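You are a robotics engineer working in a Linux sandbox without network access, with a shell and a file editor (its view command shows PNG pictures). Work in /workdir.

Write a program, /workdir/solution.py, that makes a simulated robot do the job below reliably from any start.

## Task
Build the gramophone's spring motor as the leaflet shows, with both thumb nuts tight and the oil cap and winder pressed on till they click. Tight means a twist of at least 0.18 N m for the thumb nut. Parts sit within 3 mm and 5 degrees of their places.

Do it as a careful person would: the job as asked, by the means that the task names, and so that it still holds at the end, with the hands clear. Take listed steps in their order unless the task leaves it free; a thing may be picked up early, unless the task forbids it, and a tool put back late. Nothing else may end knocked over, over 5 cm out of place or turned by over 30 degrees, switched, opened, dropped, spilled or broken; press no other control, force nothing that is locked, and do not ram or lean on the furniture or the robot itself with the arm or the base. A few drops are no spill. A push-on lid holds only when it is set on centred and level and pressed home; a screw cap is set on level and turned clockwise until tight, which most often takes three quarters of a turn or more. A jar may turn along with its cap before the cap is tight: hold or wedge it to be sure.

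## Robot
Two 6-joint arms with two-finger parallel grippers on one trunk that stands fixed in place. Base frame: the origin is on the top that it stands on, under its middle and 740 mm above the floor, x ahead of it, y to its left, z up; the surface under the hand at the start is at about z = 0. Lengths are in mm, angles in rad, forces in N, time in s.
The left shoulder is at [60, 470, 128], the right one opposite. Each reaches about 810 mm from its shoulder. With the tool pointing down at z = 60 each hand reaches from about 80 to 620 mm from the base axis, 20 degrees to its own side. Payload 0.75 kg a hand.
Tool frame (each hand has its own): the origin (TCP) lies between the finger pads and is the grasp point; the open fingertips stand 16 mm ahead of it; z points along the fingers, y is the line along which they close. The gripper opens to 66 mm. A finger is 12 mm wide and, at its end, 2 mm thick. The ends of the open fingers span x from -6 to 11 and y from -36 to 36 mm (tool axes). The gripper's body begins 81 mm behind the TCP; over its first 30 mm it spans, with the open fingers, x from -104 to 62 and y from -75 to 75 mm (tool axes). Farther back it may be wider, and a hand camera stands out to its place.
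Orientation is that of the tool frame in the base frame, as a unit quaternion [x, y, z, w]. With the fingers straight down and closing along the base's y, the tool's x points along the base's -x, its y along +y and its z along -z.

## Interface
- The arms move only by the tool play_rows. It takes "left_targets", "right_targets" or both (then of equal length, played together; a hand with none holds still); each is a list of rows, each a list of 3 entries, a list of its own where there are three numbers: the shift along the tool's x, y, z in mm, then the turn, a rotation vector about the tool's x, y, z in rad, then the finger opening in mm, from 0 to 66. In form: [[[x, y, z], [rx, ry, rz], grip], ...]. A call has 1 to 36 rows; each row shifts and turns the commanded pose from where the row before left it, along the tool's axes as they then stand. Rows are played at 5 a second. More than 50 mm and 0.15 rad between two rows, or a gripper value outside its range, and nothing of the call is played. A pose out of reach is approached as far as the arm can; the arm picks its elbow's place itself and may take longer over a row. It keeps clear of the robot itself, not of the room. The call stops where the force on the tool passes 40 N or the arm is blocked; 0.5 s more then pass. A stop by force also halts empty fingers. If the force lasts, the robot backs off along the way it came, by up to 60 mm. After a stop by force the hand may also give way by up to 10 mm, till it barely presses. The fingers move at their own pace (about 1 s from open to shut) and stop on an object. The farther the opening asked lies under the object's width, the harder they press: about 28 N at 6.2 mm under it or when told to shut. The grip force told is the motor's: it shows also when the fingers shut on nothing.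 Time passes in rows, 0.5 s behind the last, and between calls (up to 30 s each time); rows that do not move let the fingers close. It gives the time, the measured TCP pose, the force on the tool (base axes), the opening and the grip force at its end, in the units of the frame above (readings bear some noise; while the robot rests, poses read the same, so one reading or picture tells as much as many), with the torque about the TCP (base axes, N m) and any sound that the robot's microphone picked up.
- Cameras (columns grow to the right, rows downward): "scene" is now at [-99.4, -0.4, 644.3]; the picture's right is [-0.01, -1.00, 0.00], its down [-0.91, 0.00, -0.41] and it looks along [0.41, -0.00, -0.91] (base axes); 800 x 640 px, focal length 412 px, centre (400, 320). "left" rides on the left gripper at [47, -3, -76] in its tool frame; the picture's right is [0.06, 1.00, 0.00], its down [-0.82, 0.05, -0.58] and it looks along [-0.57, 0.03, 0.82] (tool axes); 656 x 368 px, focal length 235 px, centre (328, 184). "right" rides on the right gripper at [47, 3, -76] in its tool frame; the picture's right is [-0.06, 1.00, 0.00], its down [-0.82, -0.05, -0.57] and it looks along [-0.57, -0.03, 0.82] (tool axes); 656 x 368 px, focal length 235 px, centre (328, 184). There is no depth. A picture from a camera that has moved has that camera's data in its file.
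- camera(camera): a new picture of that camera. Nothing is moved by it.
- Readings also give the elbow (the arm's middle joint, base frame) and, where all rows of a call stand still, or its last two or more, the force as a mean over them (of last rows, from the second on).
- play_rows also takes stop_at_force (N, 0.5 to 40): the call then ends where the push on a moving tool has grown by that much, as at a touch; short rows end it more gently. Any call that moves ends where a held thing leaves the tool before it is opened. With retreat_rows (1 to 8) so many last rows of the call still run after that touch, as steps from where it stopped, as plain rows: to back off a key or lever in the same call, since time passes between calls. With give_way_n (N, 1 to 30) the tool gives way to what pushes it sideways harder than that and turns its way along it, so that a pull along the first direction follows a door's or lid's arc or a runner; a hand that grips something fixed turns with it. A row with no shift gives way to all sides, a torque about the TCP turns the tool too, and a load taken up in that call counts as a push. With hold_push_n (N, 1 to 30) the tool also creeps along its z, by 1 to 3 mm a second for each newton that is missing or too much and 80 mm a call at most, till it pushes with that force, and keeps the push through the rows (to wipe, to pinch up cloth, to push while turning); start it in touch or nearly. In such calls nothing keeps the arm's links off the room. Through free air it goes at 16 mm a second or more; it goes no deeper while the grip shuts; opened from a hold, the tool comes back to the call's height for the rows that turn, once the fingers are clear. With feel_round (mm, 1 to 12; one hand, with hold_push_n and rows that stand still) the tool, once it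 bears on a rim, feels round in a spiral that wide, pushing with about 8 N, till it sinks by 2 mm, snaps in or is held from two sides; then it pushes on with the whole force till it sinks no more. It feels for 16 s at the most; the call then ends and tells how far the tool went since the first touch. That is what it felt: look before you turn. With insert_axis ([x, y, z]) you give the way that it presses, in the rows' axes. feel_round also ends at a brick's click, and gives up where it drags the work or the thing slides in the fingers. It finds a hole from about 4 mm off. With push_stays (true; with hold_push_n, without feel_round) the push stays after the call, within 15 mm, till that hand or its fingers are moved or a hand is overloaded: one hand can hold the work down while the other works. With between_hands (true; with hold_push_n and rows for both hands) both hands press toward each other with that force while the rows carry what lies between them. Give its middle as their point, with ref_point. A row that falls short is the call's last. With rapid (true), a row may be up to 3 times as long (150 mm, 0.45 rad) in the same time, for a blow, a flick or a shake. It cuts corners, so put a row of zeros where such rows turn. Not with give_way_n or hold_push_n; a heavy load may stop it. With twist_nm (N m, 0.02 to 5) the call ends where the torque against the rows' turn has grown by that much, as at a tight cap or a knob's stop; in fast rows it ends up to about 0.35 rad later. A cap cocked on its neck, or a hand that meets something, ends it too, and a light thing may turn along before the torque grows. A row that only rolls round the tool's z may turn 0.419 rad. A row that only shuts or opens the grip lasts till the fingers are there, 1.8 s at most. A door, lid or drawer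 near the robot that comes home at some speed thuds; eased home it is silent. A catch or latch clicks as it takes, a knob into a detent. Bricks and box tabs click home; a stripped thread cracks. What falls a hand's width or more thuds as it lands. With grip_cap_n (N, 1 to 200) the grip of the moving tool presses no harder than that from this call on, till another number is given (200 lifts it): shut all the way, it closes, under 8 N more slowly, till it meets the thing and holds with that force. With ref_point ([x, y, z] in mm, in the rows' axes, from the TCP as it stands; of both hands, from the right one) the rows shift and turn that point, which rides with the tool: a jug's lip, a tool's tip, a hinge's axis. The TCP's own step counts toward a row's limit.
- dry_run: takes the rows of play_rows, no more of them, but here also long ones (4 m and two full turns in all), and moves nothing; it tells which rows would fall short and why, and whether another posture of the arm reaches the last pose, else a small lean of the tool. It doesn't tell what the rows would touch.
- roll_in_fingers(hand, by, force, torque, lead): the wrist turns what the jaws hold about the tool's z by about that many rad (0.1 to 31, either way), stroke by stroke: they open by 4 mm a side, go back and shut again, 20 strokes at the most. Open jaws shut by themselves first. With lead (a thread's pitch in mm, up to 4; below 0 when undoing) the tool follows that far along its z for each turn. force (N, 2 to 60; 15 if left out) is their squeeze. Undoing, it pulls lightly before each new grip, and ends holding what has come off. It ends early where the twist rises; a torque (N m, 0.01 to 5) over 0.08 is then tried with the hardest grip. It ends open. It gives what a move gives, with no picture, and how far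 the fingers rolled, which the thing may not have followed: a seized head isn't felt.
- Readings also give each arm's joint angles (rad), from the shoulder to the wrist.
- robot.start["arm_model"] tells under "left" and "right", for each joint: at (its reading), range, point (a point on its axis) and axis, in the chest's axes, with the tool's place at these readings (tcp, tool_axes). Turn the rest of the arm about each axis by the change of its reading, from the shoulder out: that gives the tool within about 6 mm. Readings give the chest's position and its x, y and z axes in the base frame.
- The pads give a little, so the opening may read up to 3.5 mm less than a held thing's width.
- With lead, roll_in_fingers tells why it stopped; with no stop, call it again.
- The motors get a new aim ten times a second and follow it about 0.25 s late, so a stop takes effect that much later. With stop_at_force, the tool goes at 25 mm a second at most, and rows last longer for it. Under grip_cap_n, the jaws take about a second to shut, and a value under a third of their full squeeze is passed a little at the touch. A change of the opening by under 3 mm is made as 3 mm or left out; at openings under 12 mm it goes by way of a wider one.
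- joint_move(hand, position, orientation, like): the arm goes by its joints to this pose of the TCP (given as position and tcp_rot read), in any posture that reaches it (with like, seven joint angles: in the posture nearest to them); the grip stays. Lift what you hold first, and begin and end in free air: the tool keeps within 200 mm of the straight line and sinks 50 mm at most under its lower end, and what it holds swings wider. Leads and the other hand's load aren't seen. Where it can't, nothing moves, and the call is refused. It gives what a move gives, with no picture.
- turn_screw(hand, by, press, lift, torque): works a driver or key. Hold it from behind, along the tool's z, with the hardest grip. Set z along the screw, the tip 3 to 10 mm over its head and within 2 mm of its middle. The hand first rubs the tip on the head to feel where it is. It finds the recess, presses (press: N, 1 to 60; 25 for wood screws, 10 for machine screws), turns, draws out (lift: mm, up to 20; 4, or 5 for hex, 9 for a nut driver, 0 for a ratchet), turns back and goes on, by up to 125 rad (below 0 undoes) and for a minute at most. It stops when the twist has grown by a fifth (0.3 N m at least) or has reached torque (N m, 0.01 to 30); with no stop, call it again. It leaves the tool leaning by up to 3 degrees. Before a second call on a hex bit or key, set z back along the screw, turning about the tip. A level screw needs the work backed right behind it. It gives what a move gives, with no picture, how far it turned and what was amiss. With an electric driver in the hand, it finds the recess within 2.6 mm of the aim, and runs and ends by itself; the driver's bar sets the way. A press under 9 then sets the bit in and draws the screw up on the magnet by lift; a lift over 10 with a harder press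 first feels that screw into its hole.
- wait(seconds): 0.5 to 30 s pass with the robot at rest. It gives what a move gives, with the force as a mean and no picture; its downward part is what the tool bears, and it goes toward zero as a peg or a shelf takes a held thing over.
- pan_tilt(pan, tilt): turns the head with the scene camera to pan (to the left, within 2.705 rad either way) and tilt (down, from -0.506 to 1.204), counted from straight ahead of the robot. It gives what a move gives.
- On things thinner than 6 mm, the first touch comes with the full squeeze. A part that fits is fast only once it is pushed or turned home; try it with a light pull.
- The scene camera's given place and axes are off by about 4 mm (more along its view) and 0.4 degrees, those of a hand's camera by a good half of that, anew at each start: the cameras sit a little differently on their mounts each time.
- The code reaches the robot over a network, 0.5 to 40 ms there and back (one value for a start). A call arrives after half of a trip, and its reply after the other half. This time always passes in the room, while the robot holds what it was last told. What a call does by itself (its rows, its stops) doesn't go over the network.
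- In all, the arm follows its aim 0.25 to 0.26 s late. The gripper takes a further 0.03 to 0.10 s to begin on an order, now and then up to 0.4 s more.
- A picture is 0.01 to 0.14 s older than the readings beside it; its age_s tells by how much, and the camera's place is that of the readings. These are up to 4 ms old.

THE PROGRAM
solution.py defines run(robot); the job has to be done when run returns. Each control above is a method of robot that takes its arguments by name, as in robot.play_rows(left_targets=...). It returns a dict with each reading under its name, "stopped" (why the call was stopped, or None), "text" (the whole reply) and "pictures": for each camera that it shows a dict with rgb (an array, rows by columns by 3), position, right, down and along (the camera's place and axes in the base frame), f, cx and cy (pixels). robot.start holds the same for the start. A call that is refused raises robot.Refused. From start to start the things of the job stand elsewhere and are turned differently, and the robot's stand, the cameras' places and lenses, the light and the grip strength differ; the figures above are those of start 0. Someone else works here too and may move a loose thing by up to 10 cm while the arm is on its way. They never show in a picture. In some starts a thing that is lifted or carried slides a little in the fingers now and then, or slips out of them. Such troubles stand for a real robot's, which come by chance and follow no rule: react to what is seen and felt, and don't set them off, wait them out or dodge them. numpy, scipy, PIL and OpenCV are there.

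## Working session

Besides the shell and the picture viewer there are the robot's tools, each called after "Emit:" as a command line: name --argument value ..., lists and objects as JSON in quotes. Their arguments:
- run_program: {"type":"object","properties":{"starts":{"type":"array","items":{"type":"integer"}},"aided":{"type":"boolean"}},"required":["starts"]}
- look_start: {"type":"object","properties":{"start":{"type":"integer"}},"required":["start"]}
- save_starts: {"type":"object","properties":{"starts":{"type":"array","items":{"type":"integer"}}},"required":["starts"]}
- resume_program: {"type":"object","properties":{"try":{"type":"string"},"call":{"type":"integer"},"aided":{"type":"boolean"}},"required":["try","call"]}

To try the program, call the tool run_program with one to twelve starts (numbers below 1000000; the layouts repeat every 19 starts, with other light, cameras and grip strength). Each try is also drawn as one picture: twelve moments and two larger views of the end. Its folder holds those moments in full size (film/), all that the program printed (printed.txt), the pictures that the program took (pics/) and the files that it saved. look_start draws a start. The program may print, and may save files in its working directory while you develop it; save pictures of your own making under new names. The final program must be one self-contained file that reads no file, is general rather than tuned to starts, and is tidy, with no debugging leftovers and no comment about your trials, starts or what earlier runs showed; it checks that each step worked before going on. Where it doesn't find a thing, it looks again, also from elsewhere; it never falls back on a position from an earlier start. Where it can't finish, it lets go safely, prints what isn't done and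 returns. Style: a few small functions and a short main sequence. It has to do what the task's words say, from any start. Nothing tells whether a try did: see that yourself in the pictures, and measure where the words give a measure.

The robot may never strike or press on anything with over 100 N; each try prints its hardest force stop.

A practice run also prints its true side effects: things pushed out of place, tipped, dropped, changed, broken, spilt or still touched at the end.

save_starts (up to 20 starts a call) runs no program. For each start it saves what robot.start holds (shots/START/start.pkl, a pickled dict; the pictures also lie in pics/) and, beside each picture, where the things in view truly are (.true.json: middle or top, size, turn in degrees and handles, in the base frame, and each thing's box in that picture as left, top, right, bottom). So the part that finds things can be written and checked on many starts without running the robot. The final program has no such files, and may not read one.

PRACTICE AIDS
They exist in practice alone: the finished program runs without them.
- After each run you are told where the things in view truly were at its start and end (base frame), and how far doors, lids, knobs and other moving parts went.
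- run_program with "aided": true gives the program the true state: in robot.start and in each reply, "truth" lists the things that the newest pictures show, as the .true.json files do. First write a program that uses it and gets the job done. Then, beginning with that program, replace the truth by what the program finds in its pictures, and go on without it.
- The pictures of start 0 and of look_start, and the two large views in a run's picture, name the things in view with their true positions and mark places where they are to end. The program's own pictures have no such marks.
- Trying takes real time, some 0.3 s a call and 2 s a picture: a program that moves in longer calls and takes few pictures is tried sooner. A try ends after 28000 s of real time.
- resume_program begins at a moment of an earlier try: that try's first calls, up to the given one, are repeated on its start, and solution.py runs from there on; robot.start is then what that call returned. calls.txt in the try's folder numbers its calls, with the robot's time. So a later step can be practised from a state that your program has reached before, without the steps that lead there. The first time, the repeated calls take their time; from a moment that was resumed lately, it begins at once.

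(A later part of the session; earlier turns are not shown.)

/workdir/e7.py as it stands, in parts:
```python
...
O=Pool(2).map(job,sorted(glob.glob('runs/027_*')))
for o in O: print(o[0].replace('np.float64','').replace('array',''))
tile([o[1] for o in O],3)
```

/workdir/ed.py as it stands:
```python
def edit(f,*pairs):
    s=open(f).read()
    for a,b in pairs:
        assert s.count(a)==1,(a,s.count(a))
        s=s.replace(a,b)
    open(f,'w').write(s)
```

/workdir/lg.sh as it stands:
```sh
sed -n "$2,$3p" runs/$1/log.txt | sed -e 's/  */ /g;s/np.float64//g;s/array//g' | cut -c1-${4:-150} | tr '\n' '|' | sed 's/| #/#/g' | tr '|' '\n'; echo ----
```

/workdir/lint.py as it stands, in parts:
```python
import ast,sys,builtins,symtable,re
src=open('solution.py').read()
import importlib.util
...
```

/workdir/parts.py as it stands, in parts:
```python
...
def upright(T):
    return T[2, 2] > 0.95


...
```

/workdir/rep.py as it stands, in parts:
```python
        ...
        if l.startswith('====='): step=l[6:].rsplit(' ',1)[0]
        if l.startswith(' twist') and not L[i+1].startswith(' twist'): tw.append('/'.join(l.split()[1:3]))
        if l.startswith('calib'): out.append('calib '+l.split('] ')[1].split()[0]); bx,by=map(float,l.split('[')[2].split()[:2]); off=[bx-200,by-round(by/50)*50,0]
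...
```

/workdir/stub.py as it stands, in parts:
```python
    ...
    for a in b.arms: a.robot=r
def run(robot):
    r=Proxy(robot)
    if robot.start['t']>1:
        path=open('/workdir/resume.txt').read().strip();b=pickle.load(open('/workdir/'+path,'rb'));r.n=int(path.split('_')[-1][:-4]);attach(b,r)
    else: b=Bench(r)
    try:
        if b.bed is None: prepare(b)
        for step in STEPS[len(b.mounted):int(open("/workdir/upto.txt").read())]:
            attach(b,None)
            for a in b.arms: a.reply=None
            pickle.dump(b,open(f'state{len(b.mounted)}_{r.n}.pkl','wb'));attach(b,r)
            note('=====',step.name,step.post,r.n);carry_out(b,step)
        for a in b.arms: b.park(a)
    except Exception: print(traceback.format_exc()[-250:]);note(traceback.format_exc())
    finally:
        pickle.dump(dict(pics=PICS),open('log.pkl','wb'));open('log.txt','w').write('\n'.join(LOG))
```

```bash
cd /workdir; ls runs/025_start60/state4*; cp stub.py solution.py; python3 - <<'E'
from ed import edit
edit('solution.py',("def run(robot):\n","""import job
_w=job.ways_to_take;_s=job.set_aside;MODE=[20.25,35]
def w(name,T):
    ways=_w(name,T)
    if name=='governor' and not upright(T) and MODE and ONLY[0]: return [x for x in ways if abs(x[0]-MODE[0])<1]
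    return ways
ONLY=[1]
def s(*a,**k):
    ONLY[0]=0;_s(*a,**k);ONLY[0]=1
    if MODE: MODE.pop(0)
job.ways_to_take=w;job.set_aside=s
def run(robot):
"""))
E
echo 5 > upto.txt; ls runs/025_start60/state4* > resume.txt; cat resume.txt
```

```text
runs/025_start60/state4_266.pkl
runs/025_start60/state4_266.pkl
```

Emit:
resume_program --try "025_start60" --call 266 --aided true

```text
start 60: the program ran to its end; ended at 538 s after 159 calls; force stops 0; side effects: none; picture: runs/029_start60/film.png
truly, at the start (base frame, mm): fibre wheel middle [58.0, 160.0, 19.0], turned -75.0 degrees; spring barrel middle [194.0, 241.0, 13.0], turned -173.0 degrees; brass wheel middle [351.0, 278.0, 20.0], turned 28.0 degrees; ratchet middle [84.0, 89.0, 8.0], turned -50.0 degrees; governor middle [313.0, 138.0, 9.0], turned 162.0 degrees; motor bridge middle [336.0, -248.0, 27.0], turned -92.0 degrees; pillar middle [91.0, 28.0, 21.0], turned 110.0 degrees; rubber cushion middle [232.0, -237.0, 5.0], turned 50.0 degrees; pillar middle [48.0, -255.0, 21.0], turned -111.0 degrees; rubber cushion middle [161.0, -354.0, 5.0], turned 92.0 degrees; turntable hub middle [147.0, 350.0, 9.0], turned 74.0 degrees; thumb nut middle [315.0, -1.0, 7.0], turned 102.0 degrees; thumb nut middle [187.0, -303.0, 7.0], turned -76.0 degrees; oil cap middle [293.0, 56.0, 9.0], turned 125.0 degrees; winder middle [168.0, -182.0, 9.0], turned 171.0 degrees; motor bed middle [200.0, 0.0, 48.0], turned -90.0 degrees
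truly, at the end (base frame, mm): fibre wheel middle [200.0, -23.0, 37.0], turned -75.0 degrees; spring barrel middle [200.0, 45.0, 31.0], turned 141.0 degrees; brass wheel middle [200.0, 10.0, 38.0], turned -33.0 degrees; ratchet middle [200.0, 45.0, 51.0], turned -50.0 degrees; governor middle [202.0, -52.0, 38.0], turned -66.0 degrees; motor bridge middle [336.0, -248.0, 27.0], turned -92.0 degrees; pillar middle [91.0, 28.0, 21.0], turned 110.0 degrees; rubber cushion middle [232.0, -237.0, 5.0], turned 50.0 degrees; pillar middle [48.0, -255.0, 21.0], turned -111.0 degrees; rubber cushion middle [161.0, -354.0, 5.0], turned 92.0 degrees; turntable hub middle [147.0, 350.0, 9.0], turned 74.0 degrees; thumb nut middle [315.0, -1.0, 7.0], turned 102.0 degrees; thumb nut middle [187.0, -303.0, 7.0], turned -76.0 degrees; oil cap middle [105.0, -27.0, 9.0], turned 100.0 degrees; winder middle [168.0, -182.0, 9.0], turned 171.0 degrees; wheel board middle [280.0, 245.0, 13.0], turned -90.0 degrees
```

```bash
cd /workdir; grep -v "^   #" runs/029_start60/log.txt | sed 's/  */ /g; s/np.float64//g' | cut -c1-170 | head -70
```

```text
===== governor 4 266
survey 31 [] []
NO ROOM governor [312.1 156. 10.3] 0.41
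peer [312.1 156. 0. ] [('thumb nut', array([316., -5., -0.]), (0.83)), ('oil cap', array([292., 52., 0.]), (0.64)), ('pillar', array([90., 25., -0.]), (0.58)), ('rubber c
survey 29 [('governor', [313.0, 138.0, 9.0], 96, 999)] [('rubber cushion', array([62., -4.]))]
peer [62.1 -4.2 -0. ] [('pillar', array([91., 26., -0.]), (0.7)), ('thumb nut', array([319., -2., -0.]), (0.46))] [[313.0, 138.0, 9.0]]
peer [300. 70. 0.] [('thumb nut', array([315., -4., -0.]), (0.89)), ('oil cap', array([292., 52., 0.]), (0.61)), ('pillar', array([89., 25., -0.]), (0.61)), ('rubber cush
peer [300. -70. 0.] [('thumb nut', array([315., -2., 0.]), (0.82)), ('oil cap', array([292., 54., -0.]), (0.69)), ('pillar', array([90., 25., -0.]), (0.58)), ('governor',
survey 30 [] [('rubber cushion', array([62., 9.]))]
NO ROOM governor [313. 156.8 10.2] 0.48
reach oil cap left [292.1 54.4 -0. ] yaw -30.0 lean 0.0 room 4
inspect oil cap [-0.8 -0.4 0. 0. 0. 0. ] ['oil cap0:0.71', 'rubber -0:0.26', 'turntab-0:0.17', 'thumb n-0:0.17']
sight 0.7 [ 0.2 -0.2 0. 0. ]
sight 0.65 [0.5 0. 0. 0. ]
closed 14.5 32.7 14.8 [ 2.4 -0.1 21.9]
set aside oil cap [105. -30. 0.]
 down [103.7 -30.3 -1.7] [-0.8 1.1 11.8]
survey 24 [] [('rubber cushion', array([62., 9.]))]
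reach governor left [313. 156.8 10.2] yaw -98.59 lean 0.0 room 4
inspect governor [-1.1 0. 0. 0. 0. 1.4] ['governo~10:0.50', 'pillar~9:0.37', 'winder0:0.32', 'turntab-0:0.28']
sight 0.56 [ 0.3 -0.7 0. 0. ]
sight 0.42 [ 3. -1.7 0. -4.3]
sight 0.45 [-2.7 1. 0. 4.3]
closed 16.1 33.0 16.6 [38.7 -2.9 11.2]
set aside governor [304.3 77.2 10.3]
 down [305.1 76. 9.7] [-0.3 -0.1 15.7]
survey 26 [] [('rubber cushion', array([62., 9.]))]
reach governor left [306.6 76.9 10.2] yaw -58.77 lean 8.59 room 4
inspect governor [-0.5 0.2 0. -0. 0. -1.4] ['governo~10:0.48', 'pillar~9:0.35', 'turntab-0:0.27', 'pillar0:0.26']
sight 0.44 [-0.3 -1.1 0. 1.4]
sight 0.47 [ 1.1 -0.9 0. 0. ]
closed 12.0 32.6 12.2 [ 8.9 0.7 12.3]
reach governor right [ 229.2 -109.9 218.7] yaw 66.4 lean 0.0 room 4
giver [-0. 0.2 0.3]
sight 0.64 [0.9 0.3 0. 0. ]
sight 0.59 [-0.2 -0.4 0. 0. ]
sight 0.59 [ 0.1 -0. 0. -1.4]
closed 16.6 33.0 16.6 [ 3.5 0.4 48. ]
giver [0.2 0.5 0.3] ([3.0, 6.0, -1.0], 6)
in hand 0.28 [-0.1 -1.2 -0. -0.2 -0. 21.4] ([4.0, 5.0, -2.0], 2)
bed 0.98 [ 0.1 -0.1 -0.1] 0.03
near [ 0. -0.2 83.7 -0.3 0.1 -0. ] F [0.7 0.7 2.8] 15.9
sunk [-0.4 -2.6 66.8 -1.8 0.5 0. ] F [-0.4 -1.9 1.2] 15.9
on axis governor 0.32 [-0.5 0.5] ([4.0, 6.0, -2.0], 1)
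lowered [-0.4 -1.2 42.5 -0.5 0.1 0. ] F [0.9 0.2 2.9] 15.9
lowered [-0.5 -0.1 19.5 -0.2 0.1 0.3] F [ 0. -0.1 13.5] 15.9
mounted governor 0.36 [0.5 0.6] [([202.0, -52.0, 38.0], 0)]
```

```bash
cd /workdir; sed -i 's/MODE=\[20.25,35\]/MODE=[35,20.25]/' solution.py
```

```text
(no output)
```

Emit:
resume_program --try "025_start60" --call 266 --aided true

```text
start 60: the program ran to its end; ended at 461 s after 125 calls; force stops 0; side effects: none; picture: runs/030_start60/film.png
truly, at the start (base frame, mm): fibre wheel middle [58.0, 160.0, 19.0], turned -75.0 degrees; spring barrel middle [194.0, 241.0, 13.0], turned -173.0 degrees; brass wheel middle [351.0, 278.0, 20.0], turned 28.0 degrees; ratchet middle [84.0, 89.0, 8.0], turned -50.0 degrees; governor middle [313.0, 138.0, 9.0], turned 162.0 degrees; motor bridge middle [336.0, -248.0, 27.0], turned -92.0 degrees; pillar middle [91.0, 28.0, 21.0], turned 110.0 degrees; rubber cushion middle [232.0, -237.0, 5.0], turned 50.0 degrees; pillar middle [48.0, -255.0, 21.0], turned -111.0 degrees; rubber cushion middle [161.0, -354.0, 5.0], turned 92.0 degrees; turntable hub middle [147.0, 350.0, 9.0], turned 74.0 degrees; thumb nut middle [315.0, -1.0, 7.0], turned 102.0 degrees; thumb nut middle [187.0, -303.0, 7.0], turned -76.0 degrees; oil cap middle [293.0, 56.0, 9.0], turned 125.0 degrees; winder middle [168.0, -182.0, 9.0], turned 171.0 degrees; motor bed middle [200.0, 0.0, 48.0], turned -90.0 degrees
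truly, at the end (base frame, mm): fibre wheel middle [200.0, -23.0, 37.0], turned -75.0 degrees; spring barrel middle [200.0, 45.0, 31.0], turned 141.0 degrees; brass wheel middle [200.0, 10.0, 38.0], turned -33.0 degrees; ratchet middle [200.0, 45.0, 51.0], turned -50.0 degrees; governor middle [203.0, -51.0, 38.0], turned -66.0 degrees; motor bridge middle [336.0, -248.0, 27.0], turned -92.0 degrees; pillar middle [91.0, 28.0, 21.0], turned 110.0 degrees; rubber cushion middle [232.0, -237.0, 5.0], turned 50.0 degrees; pillar middle [48.0, -255.0, 21.0], turned -111.0 degrees; rubber cushion middle [161.0, -354.0, 5.0], turned 92.0 degrees; turntable hub middle [147.0, 350.0, 9.0], turned 74.0 degrees; thumb nut middle [315.0, -1.0, 7.0], turned 102.0 degrees; thumb nut middle [187.0, -303.0, 7.0], turned -76.0 degrees; oil cap middle [293.0, 56.0, 9.0], turned 125.0 degrees; winder middle [168.0, -182.0, 9.0], turned 171.0 degrees; wheel board middle [280.0, 245.0, 13.0], turned -90.0 degrees
```

```bash
cd /workdir; grep -v "^   #" runs/030_start60/log.txt | sed 's/  */ /g; s/np.float64//g' | cut -c1-150 | head -40
```

```text
===== governor 4 266
survey 30 [] []
reach governor left [313.5 155.8 10.3] yaw -98.59 lean 0.0 room 4
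inspect governor [-0.8 1. -0. 0. 0. 0. ] ['governo~10:0.52', 'pillar~9:0.31', 'winder0:0.31', 'pillar-0:0.25']
sight 0.49 [ 0.8 -1.1 0. -1.4]
sight 0.47 [-0.3 -0.4 0. 1.4]
closed 15.9 32.2 16.6 [38.2 0.2 12. ]
set aside governor [342.8 80.1 10.3]
 down [344.3 79.6 9.9] [ 0.4 0.1 12.2]
survey 27 [] []
reach governor left [348. 79.7 10.2] yaw -177.14 lean 0.0 room 4
inspect governor [-1.9 1.1 0. -0. 0. 2.9] ['governo~10:0.53', 'pillar~9:0.44', 'thumb n-0:0.24', 'pillar-0:0.24']
sight 0.57 [-0.6 -0.7 0. 1.4]
sight 0.57 [-2. -0.9 0. 2.8]
closed 40.5 33.0 40.02 [ 1.6 -18.9 11.6]
set aside governor [325. 71.5 10.3]
 down [324. 70.7 8.7] [-2.7 2.5 9. ]
survey 24 [] []
reach governor left [339.4 72.9 -0. ] yaw -55.62 lean 0.0 room 4
inspect governor [-16.2 -0.2 10.3 37.7 85.4 49.2] ['governo~10:0.52', 'thumb n-0:0.37', 'pillar~9:0.35', 'turntab-0:0.26']
reach governor left [323.2 72.8 10.2] yaw 7.98 lean 8.59 room 4
inspect governor [ 1.2 -0.1 0. -0. 0. -1.4] ['governo~10:0.48', 'pillar~9:0.38', 'turntab0:0.24', 'pillar-0:0.22']
sight 0.49 [ 0.2 -0.3 0. -0. ]
sight 0.45 [ 1.4 0. 0. -0. ]
sight 0.48 [-0. 0.1 0. -0. ]
closed 12.0 33.2 12.2 [ 9.4 0.1 10.3]
reach governor right [ 229.5 -109.5 217.8] yaw 66.46 lean 0.0 room 4
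giver [-0. 0.1 0.1]
sight 0.61 [ 0.5 -0.3 0. -0. ]
sight 0.56 [-0.1 0.1 0. -0. ]
sight 0.56 [ 0. -0.1 0. -4.3]
closed 16.6 33.1 16.6 [ 3.8 -0.2 48.2]
giver [-0.4 0.3 0.3] ([4.0, 6.0, -2.0], 6)
in hand 0.24 [ -0.8 1. -0. 0. -0. -14.2] ([3.0, 7.0, -3.0], 2)
bed 0.99 [ 0.1 -0.1 0.3] 0.12
near [-0.5 -0.2 82. -0.1 0.1 -0.1] F [1.8 1.2 2.4] 15.9
sunk [-0.8 1.4 79.5 -0.2 0.2 0.4] F [-2.3 -4.6 15.4] 15.9
 push 4 [198.4 -52.9 67.8] [1.7 1.3 9. ] 
felt [-1.3 -1.9 19.7 -1.2 0.6 0.1] F [ 0.6 1.7 -0.5] 15.9
on axis governor 0.19 [-0.5 3.8] ([4.0, 6.0, -2.0], 1)
```

```bash
cd /workdir; cp stub.py solution.py; echo 15 > upto.txt; sed -i "s/if l.startswith(' twist') and not L\[i+1\].startswith(' twist')/if l.startswith(' twist')/" rep.py
```

```text
(no output)
```

Emit:
run_program --starts '[102,106,107,112,113,114,115,116,117,118]' --aided true

```text
start 102: the program ran to its end; ended at 1251 s after 1017 calls; force stops 0; side effects: none; picture: runs/031_start102/film.png
truly, at the start (base frame, mm): fibre wheel middle [60.0, 118.0, 19.0], turned 108.0 degrees; spring barrel middle [370.0, 277.0, 13.0], turned -176.0 degrees; brass wheel middle [331.0, 175.0, 20.0], turned -7.0 degrees; ratchet middle [66.0, 314.0, 8.0], turned -157.0 degrees; governor middle [205.0, 340.0, 20.0], turned -174.0 degrees; motor bridge middle [223.0, -320.0, 27.0], turned -109.0 degrees; pillar middle [364.0, 72.0, 21.0], turned 18.0 degrees; rubber cushion middle [78.0, -344.0, 5.0], turned -135.0 degrees; pillar middle [301.0, -73.0, 21.0], turned -52.0 degrees; rubber cushion middle [462.0, -280.0, 5.0], turned 29.0 degrees; turntable hub middle [98.0, 31.0, 9.0], turned -166.0 degrees; thumb nut middle [-7.0, -263.0, 7.0], turned -160.0 degrees; thumb nut middle [78.0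, -24.0, 7.0], turned -172.0 degrees; oil cap middle [167.0, 239.0, 9.0], turned -164.0 degrees; winder middle [351.0, -177.0, 9.0], turned -10.0 degrees; wheel board middle [276.0, 263.0, 13.0], turned -88.0 degrees
truly, at the end (base frame, mm): fibre wheel middle [200.0, -22.0, 37.0], turned 94.0 degrees; spring barrel middle [200.0, 45.0, 31.0], turned 123.0 degrees; brass wheel middle [200.0, 9.0, 38.0], turned -52.0 degrees; governor middle [197.0, -55.0, 38.0], turned 131.0 degrees; motor bridge middle [199.0, 0.0, 64.0], turned -90.0 degrees; pillar middle [200.0, 91.0, 39.0], turned -23.0 degrees; rubber cushion middle [199.0, -90.0, 73.0], turned -159.0 degrees; pillar middle [200.0, -90.0, 39.0], turned -22.0 degrees; turntable hub middle [200.0, -23.0, 77.0], turned -122.0 degrees; thumb nut middle [200.0, -90.0, 84.0], turned 115.0 degrees; thumb nut middle [200.0, 90.0, 84.0], turned -99.0 degrees; oil cap middle [200.0, -53.0, 78.0], turned 166.0 degrees; winder middle [200.0, 45.0, 89.0], turned 91.0 degrees; bridge rest middle [223.0, -320.0, 11.0], turned -109.0 degrees; wheel board middle [276.0, 263.0, 13.0], turned -88.0 degrees; mug middle [570.0, -530.0, 48.0], turned -78.0 degrees
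SETBACK rubber cushion the rubber cushion isn't where it was seen

start 106: the program ran to its end; ended at 1313 s after 1092 calls; force stops 0; side effects: none; picture: runs/031_start106/film.png
truly, at the start (base frame, mm): fibre wheel middle [40.0, 166.0, 19.0], turned 3.0 degrees; spring barrel middle [120.0, 320.0, 13.0], turned 143.0 degrees; brass wheel middle [225.0, 283.0, 20.0], turned 123.0 degrees; ratchet middle [176.0, 173.0, 8.0], turned -135.0 degrees; governor middle [342.0, 298.0, 20.0], turned -20.0 degrees; motor bridge middle [278.0, -251.0, 27.0], turned -70.0 degrees; pillar middle [414.0, -314.0, 21.0], turned 15.0 degrees; rubber cushion middle [290.0, -57.0, 5.0], turned 52.0 degrees; pillar middle [78.0, -209.0, 21.0], turned 6.0 degrees; rubber cushion middle [78.0, -346.0, 5.0], turned 73.0 degrees; turntable hub middle [110.0, 184.0, 9.0], turned -144.0 degrees; thumb nut middle [174.0, -281.0, 7.0], turned 110.0 degrees; thumb nut middle [-5.0, -167.0, 7.0], turned -175.0 degrees; oil cap middle [105.0, 74.0, 9.0], turned 159.0 degrees; winder middle [170.0, -377.0, 9.0], turned 125.0 degrees; bridge rest middle [278.0, -251.0, 11.0], turned -70.0 degrees
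truly, at the end (base frame, mm): fibre wheel middle [200.0, -24.0, 37.0], turned 11.0 degrees; spring barrel middle [200.0, 45.0, 31.0], turned 179.0 degrees; brass wheel middle [200.0, 9.0, 38.0], turned 78.0 degrees; governor middle [203.0, -53.0, 38.0], turned -84.0 degrees; motor bridge middle [200.0, -1.0, 64.0], turned -90.0 degrees; pillar middle [200.0, -90.0, 39.0], turned 67.0 degrees; pillar middle [200.0, 90.0, 39.0], turned -53.0 degrees; rubber cushion middle [200.0, -90.0, 73.0], turned -5.0 degrees; turntable hub middle [200.0, -23.0, 77.0], turned -163.0 degrees; thumb nut middle [200.0, -90.0, 84.0], turned 107.0 degrees; thumb nut middle [200.0, 90.0, 84.0], turned 85.0 degrees; oil cap middle [200.0, -53.0, 78.0], turned -143.0 degrees; winder middle [200.0, 45.0, 89.0], turned 90.0 degrees; bridge rest middle [278.0, -251.0, 11.0], turned -70.0 degrees; wheel board middle [280.0, 245.0, 13.0], turned -90.0 degrees; mug middle [570.0, -530.0, 48.0], turned -78.0 degrees
SETBACK spring barrel the spring barrel isn't where it was seen

start 107: the program ran to its end; ended at 1379 s after 1029 calls; force stops 0; side effects: none; picture: runs/031_start107/film.png
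truly, at the start (base frame, mm): fibre wheel middle [484.0, 301.0, 19.0], turned 157.0 degrees; spring barrel middle [93.0, 254.0, 13.0], turned -56.0 degrees; brass wheel middle [9.0, 250.0, 20.0], turned -20.0 degrees; ratchet middle [155.0, 329.0, 8.0], turned -138.0 degrees; governor middle [198.0, 428.0, 20.0], turned 38.0 degrees; motor bridge middle [287.0, -231.0, 27.0], turned -92.0 degrees; pillar middle [153.0, -301.0, 21.0], turned 100.0 degrees; rubber cushion middle [422.0, -291.0, 5.0], turned 156.0 degrees; pillar middle [81.0, -5.0, 21.0], turned -23.0 degrees; rubber cushion middle [390.0, 48.0, 5.0], turned 51.0 degrees; turntable hub middle [127.0, -161.0, 9.0], turned -4.0 degrees; thumb nut middle [313.0, 155.0, 7.0], turned 7.0 degrees; thumb nut middle [296.0, -63.0, 7.0], turned 76.0 degrees; oil cap middle [182.0, -140.0, 9.0], turned -54.0 degrees; winder middle [54.0, -247.0, 9.0], turned 123.0 degrees; leaflet middle [534.0, -1.0, 133.0], turned -95.0 degrees
truly, at the end (base frame, mm): fibre wheel middle [200.0, 27.0, 37.0], turned -9.0 degrees; spring barrel middle [200.0, 94.0, 31.0], turned -75.0 degrees; brass wheel middle [200.0, 59.0, 38.0], turned -5.0 degrees; governor middle [201.0, 0.0, 38.0], turned -22.0 degrees; motor bridge middle [199.0, 50.0, 64.0], turned -90.0 degrees; pillar middle [199.0, -40.0, 39.0], turned 130.0 degrees; rubber cushion middle [199.0, -40.0, 73.0], turned -23.0 degrees; pillar middle [200.0, 140.0, 39.0], turned -23.0 degrees; turntable hub middle [200.0, 27.0, 77.0], turned 14.0 degrees; thumb nut middle [200.0, 140.0, 84.0], turned -72.0 degrees; thumb nut middle [200.0, -40.0, 84.0], turned 106.0 degrees; oil cap middle [200.0, -3.0, 78.0], turned -36.0 degrees; winder middle [200.0, 95.0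, 89.0], turned 91.0 degrees; wheel board middle [280.0, 295.0, 13.0], turned -90.0 degrees; bridge rest middle [287.0, -231.0, 11.0], turned -92.0 degrees; mug middle [570.0, -480.0, 48.0], turned -78.0 degrees
SETBACK motor bridge stopped in row 3 (right hand): the held thing left the tool; the comma
SETBACK rubber cushion the rubber cushion isn't where it was seen

start 112: the program ran to its end; ended at 1322 s after 1106 calls; force stops 0; side effects: none; picture: runs/031_start112/film.png
truly, at the start (base frame, mm): fibre wheel middle [111.0, 309.0, 19.0], turned -115.0 degrees; spring barrel middle [33.0, 219.0, 13.0], turned -122.0 degrees; brass wheel middle [314.0, 298.0, 20.0], turned 116.0 degrees; ratchet middle [93.0, 112.0, 8.0], turned 127.0 degrees; governor middle [364.0, 141.0, 20.0], turned -172.0 degrees; motor bridge middle [285.0, -265.0, 27.0], turned -90.0 degrees; pillar middle [53.0, -110.0, 21.0], turned 36.0 degrees; rubber cushion middle [148.0, -254.0, 5.0], turned -90.0 degrees; pillar middle [112.0, -206.0, 21.0], turned -12.0 degrees; rubber cushion middle [88.0, -248.0, 5.0], turned 59.0 degrees; turntable hub middle [291.0, 95.0, 9.0], turned -112.0 degrees; thumb nut middle [358.0, -42.0, 7.0], turned -8.0 degrees; thumb nut middle [9.0, -237.0, 7.0], turned 131.0 degrees; oil cap middle [308.0, 47.0, 9.0], turned 49.0 degrees; winder middle [95.0, -2.0, 9.0], turned -11.0 degrees; motor bed middle [200.0, 0.0, 48.0], turned -90.0 degrees
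truly, at the end (base frame, mm): fibre wheel middle [200.0, -22.0, 37.0], turned -133.0 degrees; spring barrel middle [200.0, 45.0, 31.0], turned -136.0 degrees; brass wheel middle [200.0, 9.0, 38.0], turned 56.0 degrees; governor middle [200.0, -55.0, 38.0], turned 179.0 degrees; motor bridge middle [199.0, 0.0, 64.0], turned -90.0 degrees; pillar middle [200.0, 91.0, 39.0], turned -34.0 degrees; rubber cushion middle [199.0, -89.0, 73.0], turned -68.0 degrees; pillar middle [200.0, -90.0, 39.0], turned 5.0 degrees; turntable hub middle [200.0, -22.0, 77.0], turned -172.0 degrees; thumb nut middle [200.0, 90.0, 84.0], turned -99.0 degrees; thumb nut middle [200.0, -90.0, 84.0], turned 88.0 degrees; oil cap middle [200.0, -53.0, 78.0], turned 22.0 degrees; winder middle [200.0, 45.0, 89.0], turned 90.0 degrees; bridge rest middle [285.0, -265.0, 11.0], turned -90.0 degrees; wheel board middle [219.0, 239.0, 13.0], turned -115.0 degrees; mug middle [570.0, -530.0, 48.0], turned -78.0 degrees
SETBACK spring barrel the spring barrel slipped out of the fingers
SETBACK winder the hands can't meet

start 113: the program ran to its end; ended at 1347 s after 1096 calls; force stops 0; side effects: none; picture: runs/031_start113/film.png
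truly, at the start (base frame, mm): fibre wheel middle [260.0, 400.0, 19.0], turned 73.0 degrees; spring barrel middle [164.0, 238.0, 13.0], turned -33.0 degrees; brass wheel middle [352.0, 100.0, 20.0], turned -40.0 degrees; ratchet middle [101.0, 167.0, 8.0], turned 103.0 degrees; governor middle [304.0, 268.0, 32.0], turned -148.0 degrees; motor bridge middle [305.0, -275.0, 27.0], turned -85.0 degrees; pillar middle [378.0, 6.0, 21.0], turned 81.0 degrees; rubber cushion middle [313.0, 34.0, 5.0], turned -32.0 degrees; pillar middle [318.0, -67.0, 21.0], turned -55.0 degrees; rubber cushion middle [175.0, -250.0, 5.0], turned 49.0 degrees; turntable hub middle [25.0, -122.0, 9.0], turned -45.0 degrees; thumb nut middle [76.0, -303.0, 7.0], turned 180.0 degrees; thumb nut middle [55.0, -255.0, 7.0], turned -165.0 degrees; oil cap middle [128.0, -298.0, 9.0], turned -170.0 degrees; winder middle [169.0, -176.0, 9.0], turned -32.0 degrees; leaflet middle [514.0, -70.0, 133.0], turned -88.0 degrees
truly, at the end (base frame, mm): fibre wheel middle [200.0, -23.0, 37.0], turned -2.0 degrees; spring barrel middle [200.0, 45.0, 31.0], turned -63.0 degrees; brass wheel middle [200.0, 9.0, 38.0], turned -47.0 degrees; governor middle [199.0, -55.0, 38.0], turned 158.0 degrees; motor bridge middle [199.0, 0.0, 64.0], turned -90.0 degrees; pillar middle [200.0, 91.0, 39.0], turned 22.0 degrees; pillar middle [200.0, -90.0, 39.0], turned -23.0 degrees; rubber cushion middle [200.0, -90.0, 73.0], turned 58.0 degrees; turntable hub middle [200.0, -23.0, 77.0], turned 75.0 degrees; thumb nut middle [200.0, -90.0, 84.0], turned -178.0 degrees; thumb nut middle [200.0, 90.0, 84.0], turned 108.0 degrees; oil cap middle [200.0, -53.0, 78.0], turned -155.0 degrees; winder middle [200.0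, 45.0, 89.0], turned 90.0 degrees; bridge rest middle [305.0, -275.0, 11.0], turned -85.0 degrees; wheel board middle [274.0, 229.0, 13.0], turned -85.0 degrees; mug middle [570.0, -530.0, 48.0], turned -78.0 degrees
SETBACK brass wheel the brass wheel isn't where it was seen
SETBACK brass wheel the brass wheel was pushed aside by its post
SETBACK brass wheel it isn't on its post

start 114: the program ran to its end; ended at 1491 s after 1277 calls; force stops 0; side effects: none; picture: runs/031_start114/film.png
truly, at the start (base frame, mm): fibre wheel middle [18.0, 273.0, 19.0], turned 120.0 degrees; spring barrel middle [96.0, 95.0, 13.0], turned -15.0 degrees; brass wheel middle [282.0, 345.0, 20.0], turned -173.0 degrees; ratchet middle [161.0, 238.0, 8.0], turned -18.0 degrees; governor middle [363.0, 176.0, 20.0], turned 136.0 degrees; motor bridge middle [266.0, -257.0, 27.0], turned -87.0 degrees; pillar middle [89.0, -235.0, 21.0], turned -4.0 degrees; rubber cushion middle [197.0, -339.0, 5.0], turned -19.0 degrees; pillar middle [131.0, -220.0, 21.0], turned -170.0 degrees; rubber cushion middle [388.0, -223.0, 5.0], turned -20.0 degrees; turntable hub middle [311.0, 86.0, 9.0], turned -33.0 degrees; thumb nut middle [136.0, -349.0, 7.0], turned -10.0 degrees; thumb nut middle [391.0, -21.0, 7.0], turned 88.0 degrees; oil cap middle [131.0, -309.0, 9.0], turned -166.0 degrees; winder middle [138.0, -161.0, 9.0], turned -103.0 degrees; bridge rest middle [266.0, -257.0, 11.0], turned -87.0 degrees
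truly, at the end (base frame, mm): fibre wheel middle [200.0, -23.0, 37.0], turned 135.0 degrees; spring barrel middle [200.0, 45.0, 31.0], turned -45.0 degrees; brass wheel middle [200.0, 9.0, 38.0], turned 134.0 degrees; governor middle [203.0, -54.0, 38.0], turned -113.0 degrees; motor bridge middle [200.0, 0.0, 64.0], turned -90.0 degrees; pillar middle [200.0, -90.0, 39.0], turned -13.0 degrees; rubber cushion middle [200.0, -90.0, 73.0], turned 67.0 degrees; pillar middle [200.0, 90.0, 39.0], turned 166.0 degrees; turntable hub middle [200.0, -23.0, 77.0], turned -64.0 degrees; thumb nut middle [200.0, -90.0, 84.0], turned -12.0 degrees; thumb nut middle [200.0, 90.0, 84.0], turned -64.0 degrees; oil cap middle [200.0, -53.0, 78.0], turned -136.0 degrees; winder middle [200.0, 45.0, 89.0], turned 90.0 degrees; bridge rest middle [266.0, -257.0, 11.0], turned -87.0 degrees; wheel board middle [280.0, 245.0, 13.0], turned -90.0 degrees; mug middle [570.0, -530.0, 48.0], turned -78.0 degrees
SETBACK ratchet the ratchet isn't where it was seen
SETBACK brass wheel stopped in row 3 (left hand): the held thing left the tool; the comman
SETBACK governor stopped in row 1 (left hand): the held thing left the tool; the comman
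SETBACK governor it isn't on its post

start 115: the program ran to its end; ended at 1352 s after 1182 calls; force stops 0; side effects: none; picture: runs/031_start115/film.png
truly, at the start (base frame, mm): fibre wheel middle [207.0, 266.0, 19.0], turned 59.0 degrees; spring barrel middle [100.0, 314.0, 13.0], turned -39.0 degrees; brass wheel middle [39.0, 133.0, 20.0], turned -128.0 degrees; ratchet middle [109.0, 132.0, 8.0], turned -93.0 degrees; governor middle [291.0, 275.0, 20.0], turned -69.0 degrees; motor bridge middle [286.0, -266.0, 27.0], turned -90.0 degrees; pillar middle [126.0, -191.0, 21.0], turned -102.0 degrees; rubber cushion middle [187.0, -285.0, 5.0], turned 7.0 degrees; pillar middle [111.0, 43.0, 21.0], turned -89.0 degrees; rubber cushion middle [349.0, -171.0, 5.0], turned 4.0 degrees; turntable hub middle [204.0, 147.0, 9.0], turned 96.0 degrees; thumb nut middle [130.0, -279.0, 7.0], turned -105.0 degrees; thumb nut middle [305.0, -114.0, 7.0], turned -9.0 degrees; oil cap middle [74.0, -272.0, 9.0], turned -8.0 degrees; winder middle [213.0, -183.0, 9.0], turned 73.0 degrees; leaflet middle [498.0, -88.0, 133.0], turned -92.0 degrees
truly, at the end (base frame, mm): fibre wheel middle [200.0, -23.0, 37.0], turned 72.0 degrees; spring barrel middle [200.0, 45.0, 31.0], turned -53.0 degrees; brass wheel middle [200.0, 9.0, 38.0], turned -128.0 degrees; governor middle [203.0, -54.0, 38.0], turned -112.0 degrees; motor bridge middle [199.0, 0.0, 64.0], turned -90.0 degrees; pillar middle [199.0, -90.0, 39.0], turned -86.0 degrees; rubber cushion middle [199.0, -90.0, 73.0], turned 32.0 degrees; pillar middle [200.0, 90.0, 39.0], turned -88.0 degrees; turntable hub middle [200.0, -23.0, 77.0], turned 79.0 degrees; thumb nut middle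 [200.0, -90.0, 84.0], turned -121.0 degrees; thumb nut middle [200.0, 90.0, 84.0], turned -82.0 degrees; oil cap middle [200.0, -53.0, 78.0], turned -8.0 degrees; winder middle [200.0, 45.0, 89.0], turned 90.0 degrees; bridge rest middle [286.0, -266.0, 11.0], turned -90.0 degrees; wheel board middle [334.0, 243.0, 13.0], turned -89.0 degrees; mug middle [570.0, -530.0, 48.0], turned -78.0 degrees
SETBACK fibre wheel the fibre wheel isn't where it was seen

start 116: the program ran to its end; ended at 1319 s after 1100 calls; force stops 0; side effects: none; picture: runs/031_start116/film.png
truly, at the start (base frame, mm): fibre wheel middle [84.0, 312.0, 19.0], turned 46.0 degrees; spring barrel middle [196.0, 275.0, 13.0], turned -99.0 degrees; brass wheel middle [277.0, 318.0, 32.0], turned -138.0 degrees; ratchet middle [455.0, 390.0, 8.0], turned 3.0 degrees; governor middle [354.0, 220.0, 20.0], turned -93.0 degrees; motor bridge middle [298.0, -146.0, 27.0], turned -89.0 degrees; pillar middle [-4.0, -249.0, 21.0], turned 155.0 degrees; rubber cushion middle [176.0, -300.0, 5.0], turned -150.0 degrees; pillar middle [109.0, -151.0, 21.0], turned -140.0 degrees; rubber cushion middle [380.0, -153.0, 5.0], turned 127.0 degrees; turntable hub middle [326.0, 87.0, 9.0], turned 43.0 degrees; thumb nut middle [68.0, -196.0, 7.0], turned -67.0 degrees; thumb nut middle [131.0, -237.0, 7.0], turned -16.0 degrees; oil cap middle [108.0, 100.0, 9.0], turned 64.0 degrees; winder middle [36.0, 159.0, 9.0], turned -53.0 degrees; bridge rest middle [298.0, -146.0, 11.0], turned -89.0 degrees
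truly, at the end (base frame, mm): fibre wheel middle [200.0, 77.0, 37.0], turned 31.0 degrees; spring barrel middle [200.0, 145.0, 31.0], turned -142.0 degrees; brass wheel middle [200.0, 109.0, 38.0], turned 162.0 degrees; governor middle [202.0, 45.0, 38.0], turned -137.0 degrees; motor bridge middle [200.0, 100.0, 64.0], turned -90.0 degrees; pillar middle [200.0, 10.0, 39.0], turned 168.0 degrees; rubber cushion middle [200.0, 10.0, 73.0], turned 100.0 degrees; pillar middle [200.0, 190.0, 39.0], turned 177.0 degrees; turntable hub middle [200.0, 77.0, 77.0], turned 13.0 degrees; thumb nut middle [200.0, 190.0, 84.0], turned -150.0 degrees; thumb nut middle [200.0, 10.0, 84.0], turned -28.0 degrees; oil cap middle [200.0, 47.0, 78.0], turned -12.0 degrees; winder middle [200.0, 145.0, 89.0], turned 90.0 degrees; wheel board middle [280.0, 345.0, 13.0], turned -90.0 degrees; mug middle [570.0, -430.0, 48.0], turned -78.0 degrees; bridge rest middle [298.0, -146.0, 11.0], turned -89.0 degrees
SETBACK thumb nut stopped in row 3 (right hand): the held thing left the tool; the comma

start 117: the program ran to its end; ended at 1349 s after 1229 calls; force stops 0; side effects: none; picture: runs/031_start117/film.png
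truly, at the start (base frame, mm): fibre wheel middle [58.0, 160.0, 19.0], turned -75.0 degrees; spring barrel middle [194.0, 241.0, 13.0], turned -173.0 degrees; brass wheel middle [351.0, 278.0, 20.0], turned 28.0 degrees; ratchet middle [84.0, 89.0, 8.0], turned -50.0 degrees; governor middle [313.0, 138.0, 9.0], turned 162.0 degrees; motor bridge middle [336.0, -248.0, 27.0], turned -92.0 degrees; pillar middle [91.0, 28.0, 21.0], turned 110.0 degrees; rubber cushion middle [232.0, -237.0, 5.0], turned 50.0 degrees; pillar middle [48.0, -255.0, 21.0], turned -111.0 degrees; rubber cushion middle [161.0, -354.0, 5.0], turned 92.0 degrees; turntable hub middle [147.0, 350.0, 9.0], turned 74.0 degrees; thumb nut middle [315.0, -1.0, 7.0], turned 102.0 degrees; thumb nut middle [187.0, -303.0, 7.0], turned -76.0 degrees; oil cap middle [293.0, 56.0, 9.0], turned 125.0 degrees; winder middle [168.0, -182.0, 9.0], turned 171.0 degrees; bridge rest middle [336.0, -248.0, 11.0], turned -92.0 degrees
truly, at the end (base frame, mm): fibre wheel middle [199.0, -23.0, 37.0], turned -75.0 degrees; spring barrel middle [200.0, 45.0, 31.0], turned 127.0 degrees; brass wheel middle [199.0, 9.0, 38.0], turned -33.0 degrees; governor middle [202.0, -52.0, 38.0], turned -67.0 degrees; motor bridge middle [199.0, 1.0, 64.0], turned -90.0 degrees; pillar middle [200.0, 90.0, 39.0], turned 157.0 degrees; pillar middle [199.0, -90.0, 39.0], turned -112.0 degrees; rubber cushion middle [199.0, -90.0, 73.0], turned 155.0 degrees; turntable hub middle [199.0, -23.0, 77.0], turned 29.0 degrees; thumb nut middle [200.0, 90.0, 84.0], turned 44.0 degrees; thumb nut middle [199.0, -90.0, 84.0], turned -71.0 degrees; oil cap middle [199.0, -53.0, 78.0], turned 65.0 degrees; winder middle [200.0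, 45.0, 89.0], turned 90.0 degrees; wheel board middle [280.0, 245.0, 13.0], turned -90.0 degrees; bridge rest middle [336.0, -248.0, 11.0], turned -92.0 degrees; mug middle [570.0, -530.0, 48.0], turned -78.0 degrees

start 118: the program ran to its end; ended at 1406 s after 1147 calls; force stops 0; side effects: none; picture: runs/031_start118/film.png
truly, at the start (base frame, mm): fibre wheel middle [57.0, 289.0, 19.0], turned 77.0 degrees; spring barrel middle [150.0, 250.0, 13.0], turned -134.0 degrees; brass wheel middle [290.0, 173.0, 32.0], turned 109.0 degrees; ratchet middle [100.0, -31.0, 8.0], turned 42.0 degrees; governor middle [51.0, 219.0, 20.0], turned -154.0 degrees; motor bridge middle [195.0, -251.0, 27.0], turned -99.0 degrees; pillar middle [398.0, -46.0, 21.0], turned -158.0 degrees; rubber cushion middle [390.0, 60.0, 5.0], turned 130.0 degrees; pillar middle [99.0, -172.0, 21.0], turned 179.0 degrees; rubber cushion middle [18.0, -191.0, 5.0], turned 11.0 degrees; turntable hub middle [328.0, -53.0, 9.0], turned -63.0 degrees; thumb nut middle [104.0, -234.0, 7.0], turned -142.0 degrees; thumb nut middle [80.0, -114.0, 7.0], turned -27.0 degrees; oil cap middle [341.0, 36.0, 9.0], turned -46.0 degrees; winder middle [34.0, -281.0, 9.0], turned -142.0 degrees; motor bed middle [200.0, 0.0, 48.0], turned -90.0 degrees
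truly, at the end (base frame, mm): fibre wheel middle [200.0, -23.0, 37.0], turned 78.0 degrees; spring barrel middle [200.0, 45.0, 31.0], turned -149.0 degrees; brass wheel middle [200.0, 9.0, 38.0], turned 65.0 degrees; governor middle [201.0, -56.0, 38.0], turned -157.0 degrees; motor bridge middle [199.0, -1.0, 64.0], turned -90.0 degrees; pillar middle [200.0, 90.0, 39.0], turned 157.0 degrees; pillar middle [200.0, -90.0, 39.0], turned -155.0 degrees; rubber cushion middle [200.0, -90.0, 73.0], turned -4.0 degrees; turntable hub middle [200.0, -23.0, 77.0], turned -32.0 degrees; thumb nut middle [200.0, -90.0, 84.0], turned -157.0 degrees; thumb nut middle [200.0, 90.0, 84.0], turned -143.0 degrees; oil cap middle [200.0, -53.0, 78.0], turned -76.0 degrees; winder middle [200.0, 45.0, 89.0], turned 90.0 degrees; wheel board middle [283.0, 239.0, 13.0], turned -73.0 degrees; bridge rest middle [195.0, -251.0, 11.0], turned -99.0 degrees; mug middle [570.0, -530.0, 48.0], turned -78.0 degrees
```

```bash
cd /workdir; python3 rep.py 031
```

```text
runs/031_start102 twist ['6/0.32', '7/0.3'] ['calib 0.81', 'snap:winder', 'snap:oil ca'] relays 2 peers 0 felt 2 gaveup 0
     rubber cushion 5 L236: SETBACK the rubber cushion isn't where it was seen
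     winder 1: in hand 0.46 [-0.8 -0.2 0. -0. -0. 0. ] ([-5.0, -1.0, -4.0], 0)
runs/031_start106 twist ['6/0.29', '7/0.34'] ['calib 0.69', 'snap:winder', 'snap:oil ca'] relays 4 peers 0 felt 3 gaveup 1
     spring barrel 1 L48: SETBACK the spring barrel isn't where it was seen
runs/031_start107 twist ['7/0.3', '6/0.3'] ['calib 0.48', 'snap:winder', 'snap:oil ca'] relays 1 peers 0 felt 1 gaveup 0
     motor bridge 3 L193: SETBACK stopped in row 3 (right hand): the held thing left the tool; the commanded pose is
     rubber cushion 0 L224: SETBACK the rubber cushion isn't where it was seen
runs/031_start112 twist ['7/0.31', '6/0.29'] ['calib 0.54', 'snap:winder', 'snap:oil ca'] relays 4 peers 0 felt 3 gaveup 1
     spring barrel 1 L63: SETBACK the spring barrel slipped out of the fingers
     winder 1 L333: SETBACK the hands can't meet
runs/031_start113 twist ['6/0.28', '6/0.33'] ['calib 0.88', 'snap:winder', 'snap:oil ca'] relays 3 peers 0 felt 2 gaveup 2
     brass wheel 2 L93: SETBACK the brass wheel isn't where it was seen
     brass wheel 2: in hand 0.59 [-4.3 -0.3 -0. 0. 0. -0. ] ([-2.0, 5.0, -7.0], 2)
     brass wheel 2 L125: SETBACK the brass wheel was pushed aside by its post
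     brass wheel 2 L133: SETBACK it isn't on its post
     rubber cushion 0: in hand 0.49 [-1. -0.1 0. -0. 0. -0. ] ([-2.0, -2.0, 1.0], 4)
runs/031_start114 twist ['7/0.3', '7/0.29'] ['calib 0.6', 'thud:govern', 'snap:winder', 'snap:oil ca'] relays 4 peers 2 felt 2 gaveup 1
     ratchet 1 L71: SETBACK the ratchet isn't where it was seen
     brass wheel 2 L104: SETBACK stopped in row 3 (left hand): the held thing left the tool; the commanded pose is 
     governor 4 L136: SETBACK stopped in row 1 (left hand): the held thing left the tool; the commanded pose is 
     governor 4 L142: SETBACK it isn't on its post
     rubber cushion 5: in hand 0.57 [ 0.5 0.2 0. -0. 0. -0. ] ([1.0, 2.0, -0.0], 5)
runs/031_start115 twist ['8/0.29', '7/0.3'] ['calib 0.84', 'snap:winder', 'snap:oil ca'] relays 3 peers 0 felt 2 gaveup 1
     fibre wheel 3 L26: SETBACK the fibre wheel isn't where it was seen
runs/031_start116 twist ['6/0.29', '6/0.29'] ['calib 0.47', 'snap:winder', 'snap:oil ca'] relays 7 peers 0 felt 1 gaveup 1
     governor 4: in hand 0.46 [ -2.6 0.8 0. -0.1 0. -21.4] ([0.0, 0.0, 4.0], 1)
     motor bridge 3: in hand 0.53 [ 0. -0.1 3.6 -0. 0.3 -0. ] ([-2.0, 4.0, -4.0], 1)
     thumb nut 5 L346: SETBACK stopped in row 3 (right hand): the held thing left the tool; the commanded pose is
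runs/031_start117 twist ['6/0.32', '9/0.32'] ['calib 0.67', 'snap:winder', 'snap:oil ca'] relays 1 peers 0 felt 4 gaveup 1
     governor 4: in hand 0.25 [ 0.3 0.3 -0. 0. 0. 2.8] ([4.0, 6.0, -4.0], 2)
     rubber cushion 5: in hand 0.62 [ 1.9 0. -0. -0. 0. -0. ] ([2.0, -0.0, 0.0], 4)
runs/031_start118 twist ['7/0.34', '7/0.3'] ['calib 0.52', 'snap:winder', 'snap:oil ca'] relays 2 peers 0 felt 1 gaveup 1
     winder 1: in hand 0.45 [ 2.3 -0.6 -0. 0. -0. 1.4] ([1.0, -1.0, -6.0], 1)
```

```bash
cd /workdir; ./lg.sh 031_start114 125 160 150; echo; ./lg.sh 031_start113 103 136 150; echo;  ./lg.sh 031_start112 48 66 150; echo; ./lg.sh 031_start112 322 345 150
```

```text
mounted brass wheel 0.55 [ 0. -0.9] [([200.0, 9.0, 38.0], 0)]
===== governor 4 311
survey 14 [] []
reach governor left [367.8 174.7 -0. ] yaw -38.51 lean 0.0 room 4#43
inspect governor [-1.4 -1.5 0. 0. 0. -7.1] ['governo-0:0.84', 'rubber -0:0.61', 'thumb n-0:0.46', 'pillar-0:0.43']#44
sight 0.86 [0.1 0.5 0. 0. ]#45
sight 0.8 [ 0.1 -0.2 0. 1.4]
closed 16.8 32.7 16.6 [ 3.3 -0.5 46.3]
HEARD thud
SETBACK stopped in row 1 (left hand): the held thing left the tool; the commanded pose is now the measured one
survey 16 [] []#46
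bed 0.99 [0.2 0.1 1. ] -0.03#47
mounted governor 0.07 [-4.6 -2.1] []
SETBACK it isn't on its post
survey 16 [] [('pillar', ([155., 6.]))]#48
peer [154.7 5.9 0. ] [('winder', ([ 154., -169., 14.]), (0.84)), ('winder', ([ 154., -167., 14.]), (0.83)), ('pillar', ([ 129., -222., -0.]), (0.68)),#49
peer [312.9 82.7 -0. ] [('thumb nut', ([392., -27., 0.]), (0.88)), ('rubber cushion', ([ 386., -230., -0.]), (0.85)), ('turntable hub', ([313., 81., -
survey 15 [] []
reach governor left [461.6 242.5 10.2] yaw 26.51 lean 17.19 room 4#50
inspect governor [-0.7 -1.6 0. -0. 0. -1.4] ['governo~10:0.53', 'winder0:0.42', 'thumb n-0:0.40', 'pillar~9:0.31']#51
sight 0.56 [ 0.6 -0.8 0. -1.4]#52
sight 0.57 [-0.7 1.7 0. 2.9]
closed 15.8 32.8 16.6 [-30.6 1.6 21.5]
set aside governor [324.7 -17.8 10.2]
 down [325.2 -19. 9.8] [-1.4 3. 9.4]
survey 19 [] []
----

sight 0.7 [-0.1 -0.3 0. 0. ]#37
sight 0.65 [ 0.2 -0.7 0. 0. ]
closed 11.3 32.9 12.2 [10.7 0.3 4.8]
reach brass wheel right [ 229.2 -170.3 249.8] yaw 64.68 lean 0.0 room 4
giver [ 0. -0.2 -0.6]#38
sight 0.62 [ 1.1 -5.7 0. -0. ]#39
sight 0.57 [-0.4 -1.7 0. -0. ]#40
sight 0.51 [-1.1 -2. 0. -0. ]
closed 43.7 33.3 43.8 [ 4.9 0.1 40.3]
giver [-0.3 -0.1 -0.6] ([0.0, 4.0, -4.0], 2)#41
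in hand 0.59 [-4.3 -0.3 -0. 0. 0. -0. ] ([-2.0, 5.0, -7.0], 2)
bed 0.96 [0. 0.4 1.1] -0.03
near [ 0.1 0.6 72.7 0.1 -0.2 -0.3] F [2.7 9.5 3.3] 43.2
sunk [-0.4 0.1 71.1 -0.4 -0.2 -0.5] F [-0.6 -1.8 13.6] 43.2
 push 4 [201.5 9.5 93.7] [0. 0.6 1.5] it sank and bears again, or is held from two sides; the com
felt [-0.6 -6. 53.4 -2.2 0.7 0. ] F [1.5 5.5 2.2] 42.9#42
on axis brass wheel 0.46 [-4.5 0.6] ([-1.0, 4.0, -2.0], 4)
SETBACK the brass wheel was pushed aside by its post
set aside brass wheel [105. 0. 0.]
 down [104.9 0.5 1.5] [-0.3 -0.7 16. ]
survey 37 [] []#43
bed 0.98 [0.1 0.8 0.8] -0.08#44
mounted brass wheel 0.08 [-3.8 9.2] []
SETBACK it isn't on its post
survey 34 [] []
reach brass wheel right [106.4 -0.5 -0. ] yaw 30.0 lean 0.0 room 3
----

 #21
sight 0.67 [0.3 0.5 0. 0. ]#22
sight 0.62 [ 0.2 -0.1 -0. 0. ]
closed 54.5 30.6 53.6 [ 3.6 0.3 31.1]#23
in hand 0.6 [-1.4 0.3 -0. -0. 0. 0. ] ([-5.0, -4.0, 1.0], 0)
bed 0.96 [-0.1 -0.2 -0. ] -0.02
near [ 0. 0.4 89. 0.1 -0.1 0.2] F [-0.7 0.6 -0.8] 54.1
sunk [ 0.6 -2.6 84. -0.1 -0.2 0.3] F [-1.1 0. 11.9] 54.1
 push 4 [206. 40.1 108.5] [-0.5 2.1 2.5] it sank and bears again, or is held from two sides; the comm
felt [-0.2 -4. 77.4 1.5 0.2 0. ] F [-0.7 1.2 -0.7] 53.8#24
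on axis spring barrel 0.47 [-2. -0.2] ([-6.0, -1.0, 2.0], 16)
lowered [ 1.2 -1.4 60.6 -1.1 -0.3 0. ] F [ 1.9 -1.9 7. ] 50.5
 push 4 [206.4 43.9 84.9] [-0.6 0.6 -1.2] it sank and bears again, or is held from two sides; the comm
SETBACK the spring barrel slipped out of the fingers
survey 33 [] []#25
----

mounted thumb nut 0.84 [-0. 2.1] [([200.0, -89.0, 90.0], 0)]
 twist 6 0.29 24.8 [-0.6 -0.1 97. ]
===== winder 1 921
survey 30 [] []
reach winder right [104.6 18.2 14.1] yaw 61.35 lean 10.65 room 1#96
inspect winder [ 0.2 -0.4 0. 0. -0. 0. ] ['winder~14:0.86', 'winder0:0.31', 'oil cap0:0.28', 'turntab-0:0.14']#97
sight 0.88 [-0.6 -0.3 0. 1.4]#98
sight 0.86 [ 0.4 -0.3 0. -2.8]
closed 18.2 30.7 18 [-2.8 2.4 7.2]
SETBACK the hands can't meet
set aside winder [306.3 1.4 14.1]
 down [304.6 2.8 13.4] [0.7 1. 9.5]
survey 32 [] []
reach winder left [305.9 0.4 14.1] yaw -64.5 lean 0.81 room 4#99
inspect winder [-0.8 0.4 0. -0. 0. 1.4] ['winder~14:0.88', 'winder0:0.34', 'oil cap0:0.27', 'turntab-0:0.20']#100
sight 0.89 [0.3 0.2 0. 0. ]#101
sight 0.84 [-0.5 -0.5 0. 1.4]
closed 18.2 30.0 18 [11.1 -1. 8.6]
----
```

```bash
cd /workdir; ls runs/027_start106/pics | grep png | awk -F_ '$1+0>=880 && $1+0<=1300' | sort -n | tr '\n' ' '; awk '$1>=880 && $1<=1299 {printf "%s", substr($4,1,1); if ($1%100==0) printf "[%s@%s]\n",$1,$2}' runs/027_start106/calls.txt
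```

```text
880_scene.png 885_right.png 887_right.png 893_right.png 901_right.png 909_right.png 913_right.png 1299_scene.png ppppppppppppppppppppp[900@1039.7]
ppppppjppppppwwwwpwwwwpwwwwpwwwwpwwwwpwwwwpwwwwpwwwwpwwwwpwwwwpwwwwpwwwwpwwwwpwwwwpppppjppppwwwwpwww[1000@1147.6]
wpwwwwpwwwwpwwwwpwwwwpwwwwpwwwwpwwwwpwwwwpwwwwpwwwwpwwwwpwwwwpppppjpppppwwwwpwwwwpwwwwpwwwwpwwwwpwww[1100@1245.1]
wpwwwwpwwwwpwwwwpwwwwpwwwwpwwwwpwwwwpjwwwwppppppjppppwwwwpwwwwpwwwwpwwwwpwwwwpwwwwpwwwwpwwwwpjwwwwpw[1200@1343.5]
wwwpwwwwpwwwwpwwwwpwwwwppppppjpppjpppdppjpcdpjpccpppppppjpppppwwwwpwwwwpwwwwpppdppjpcdpjpcpcppcpppd
```

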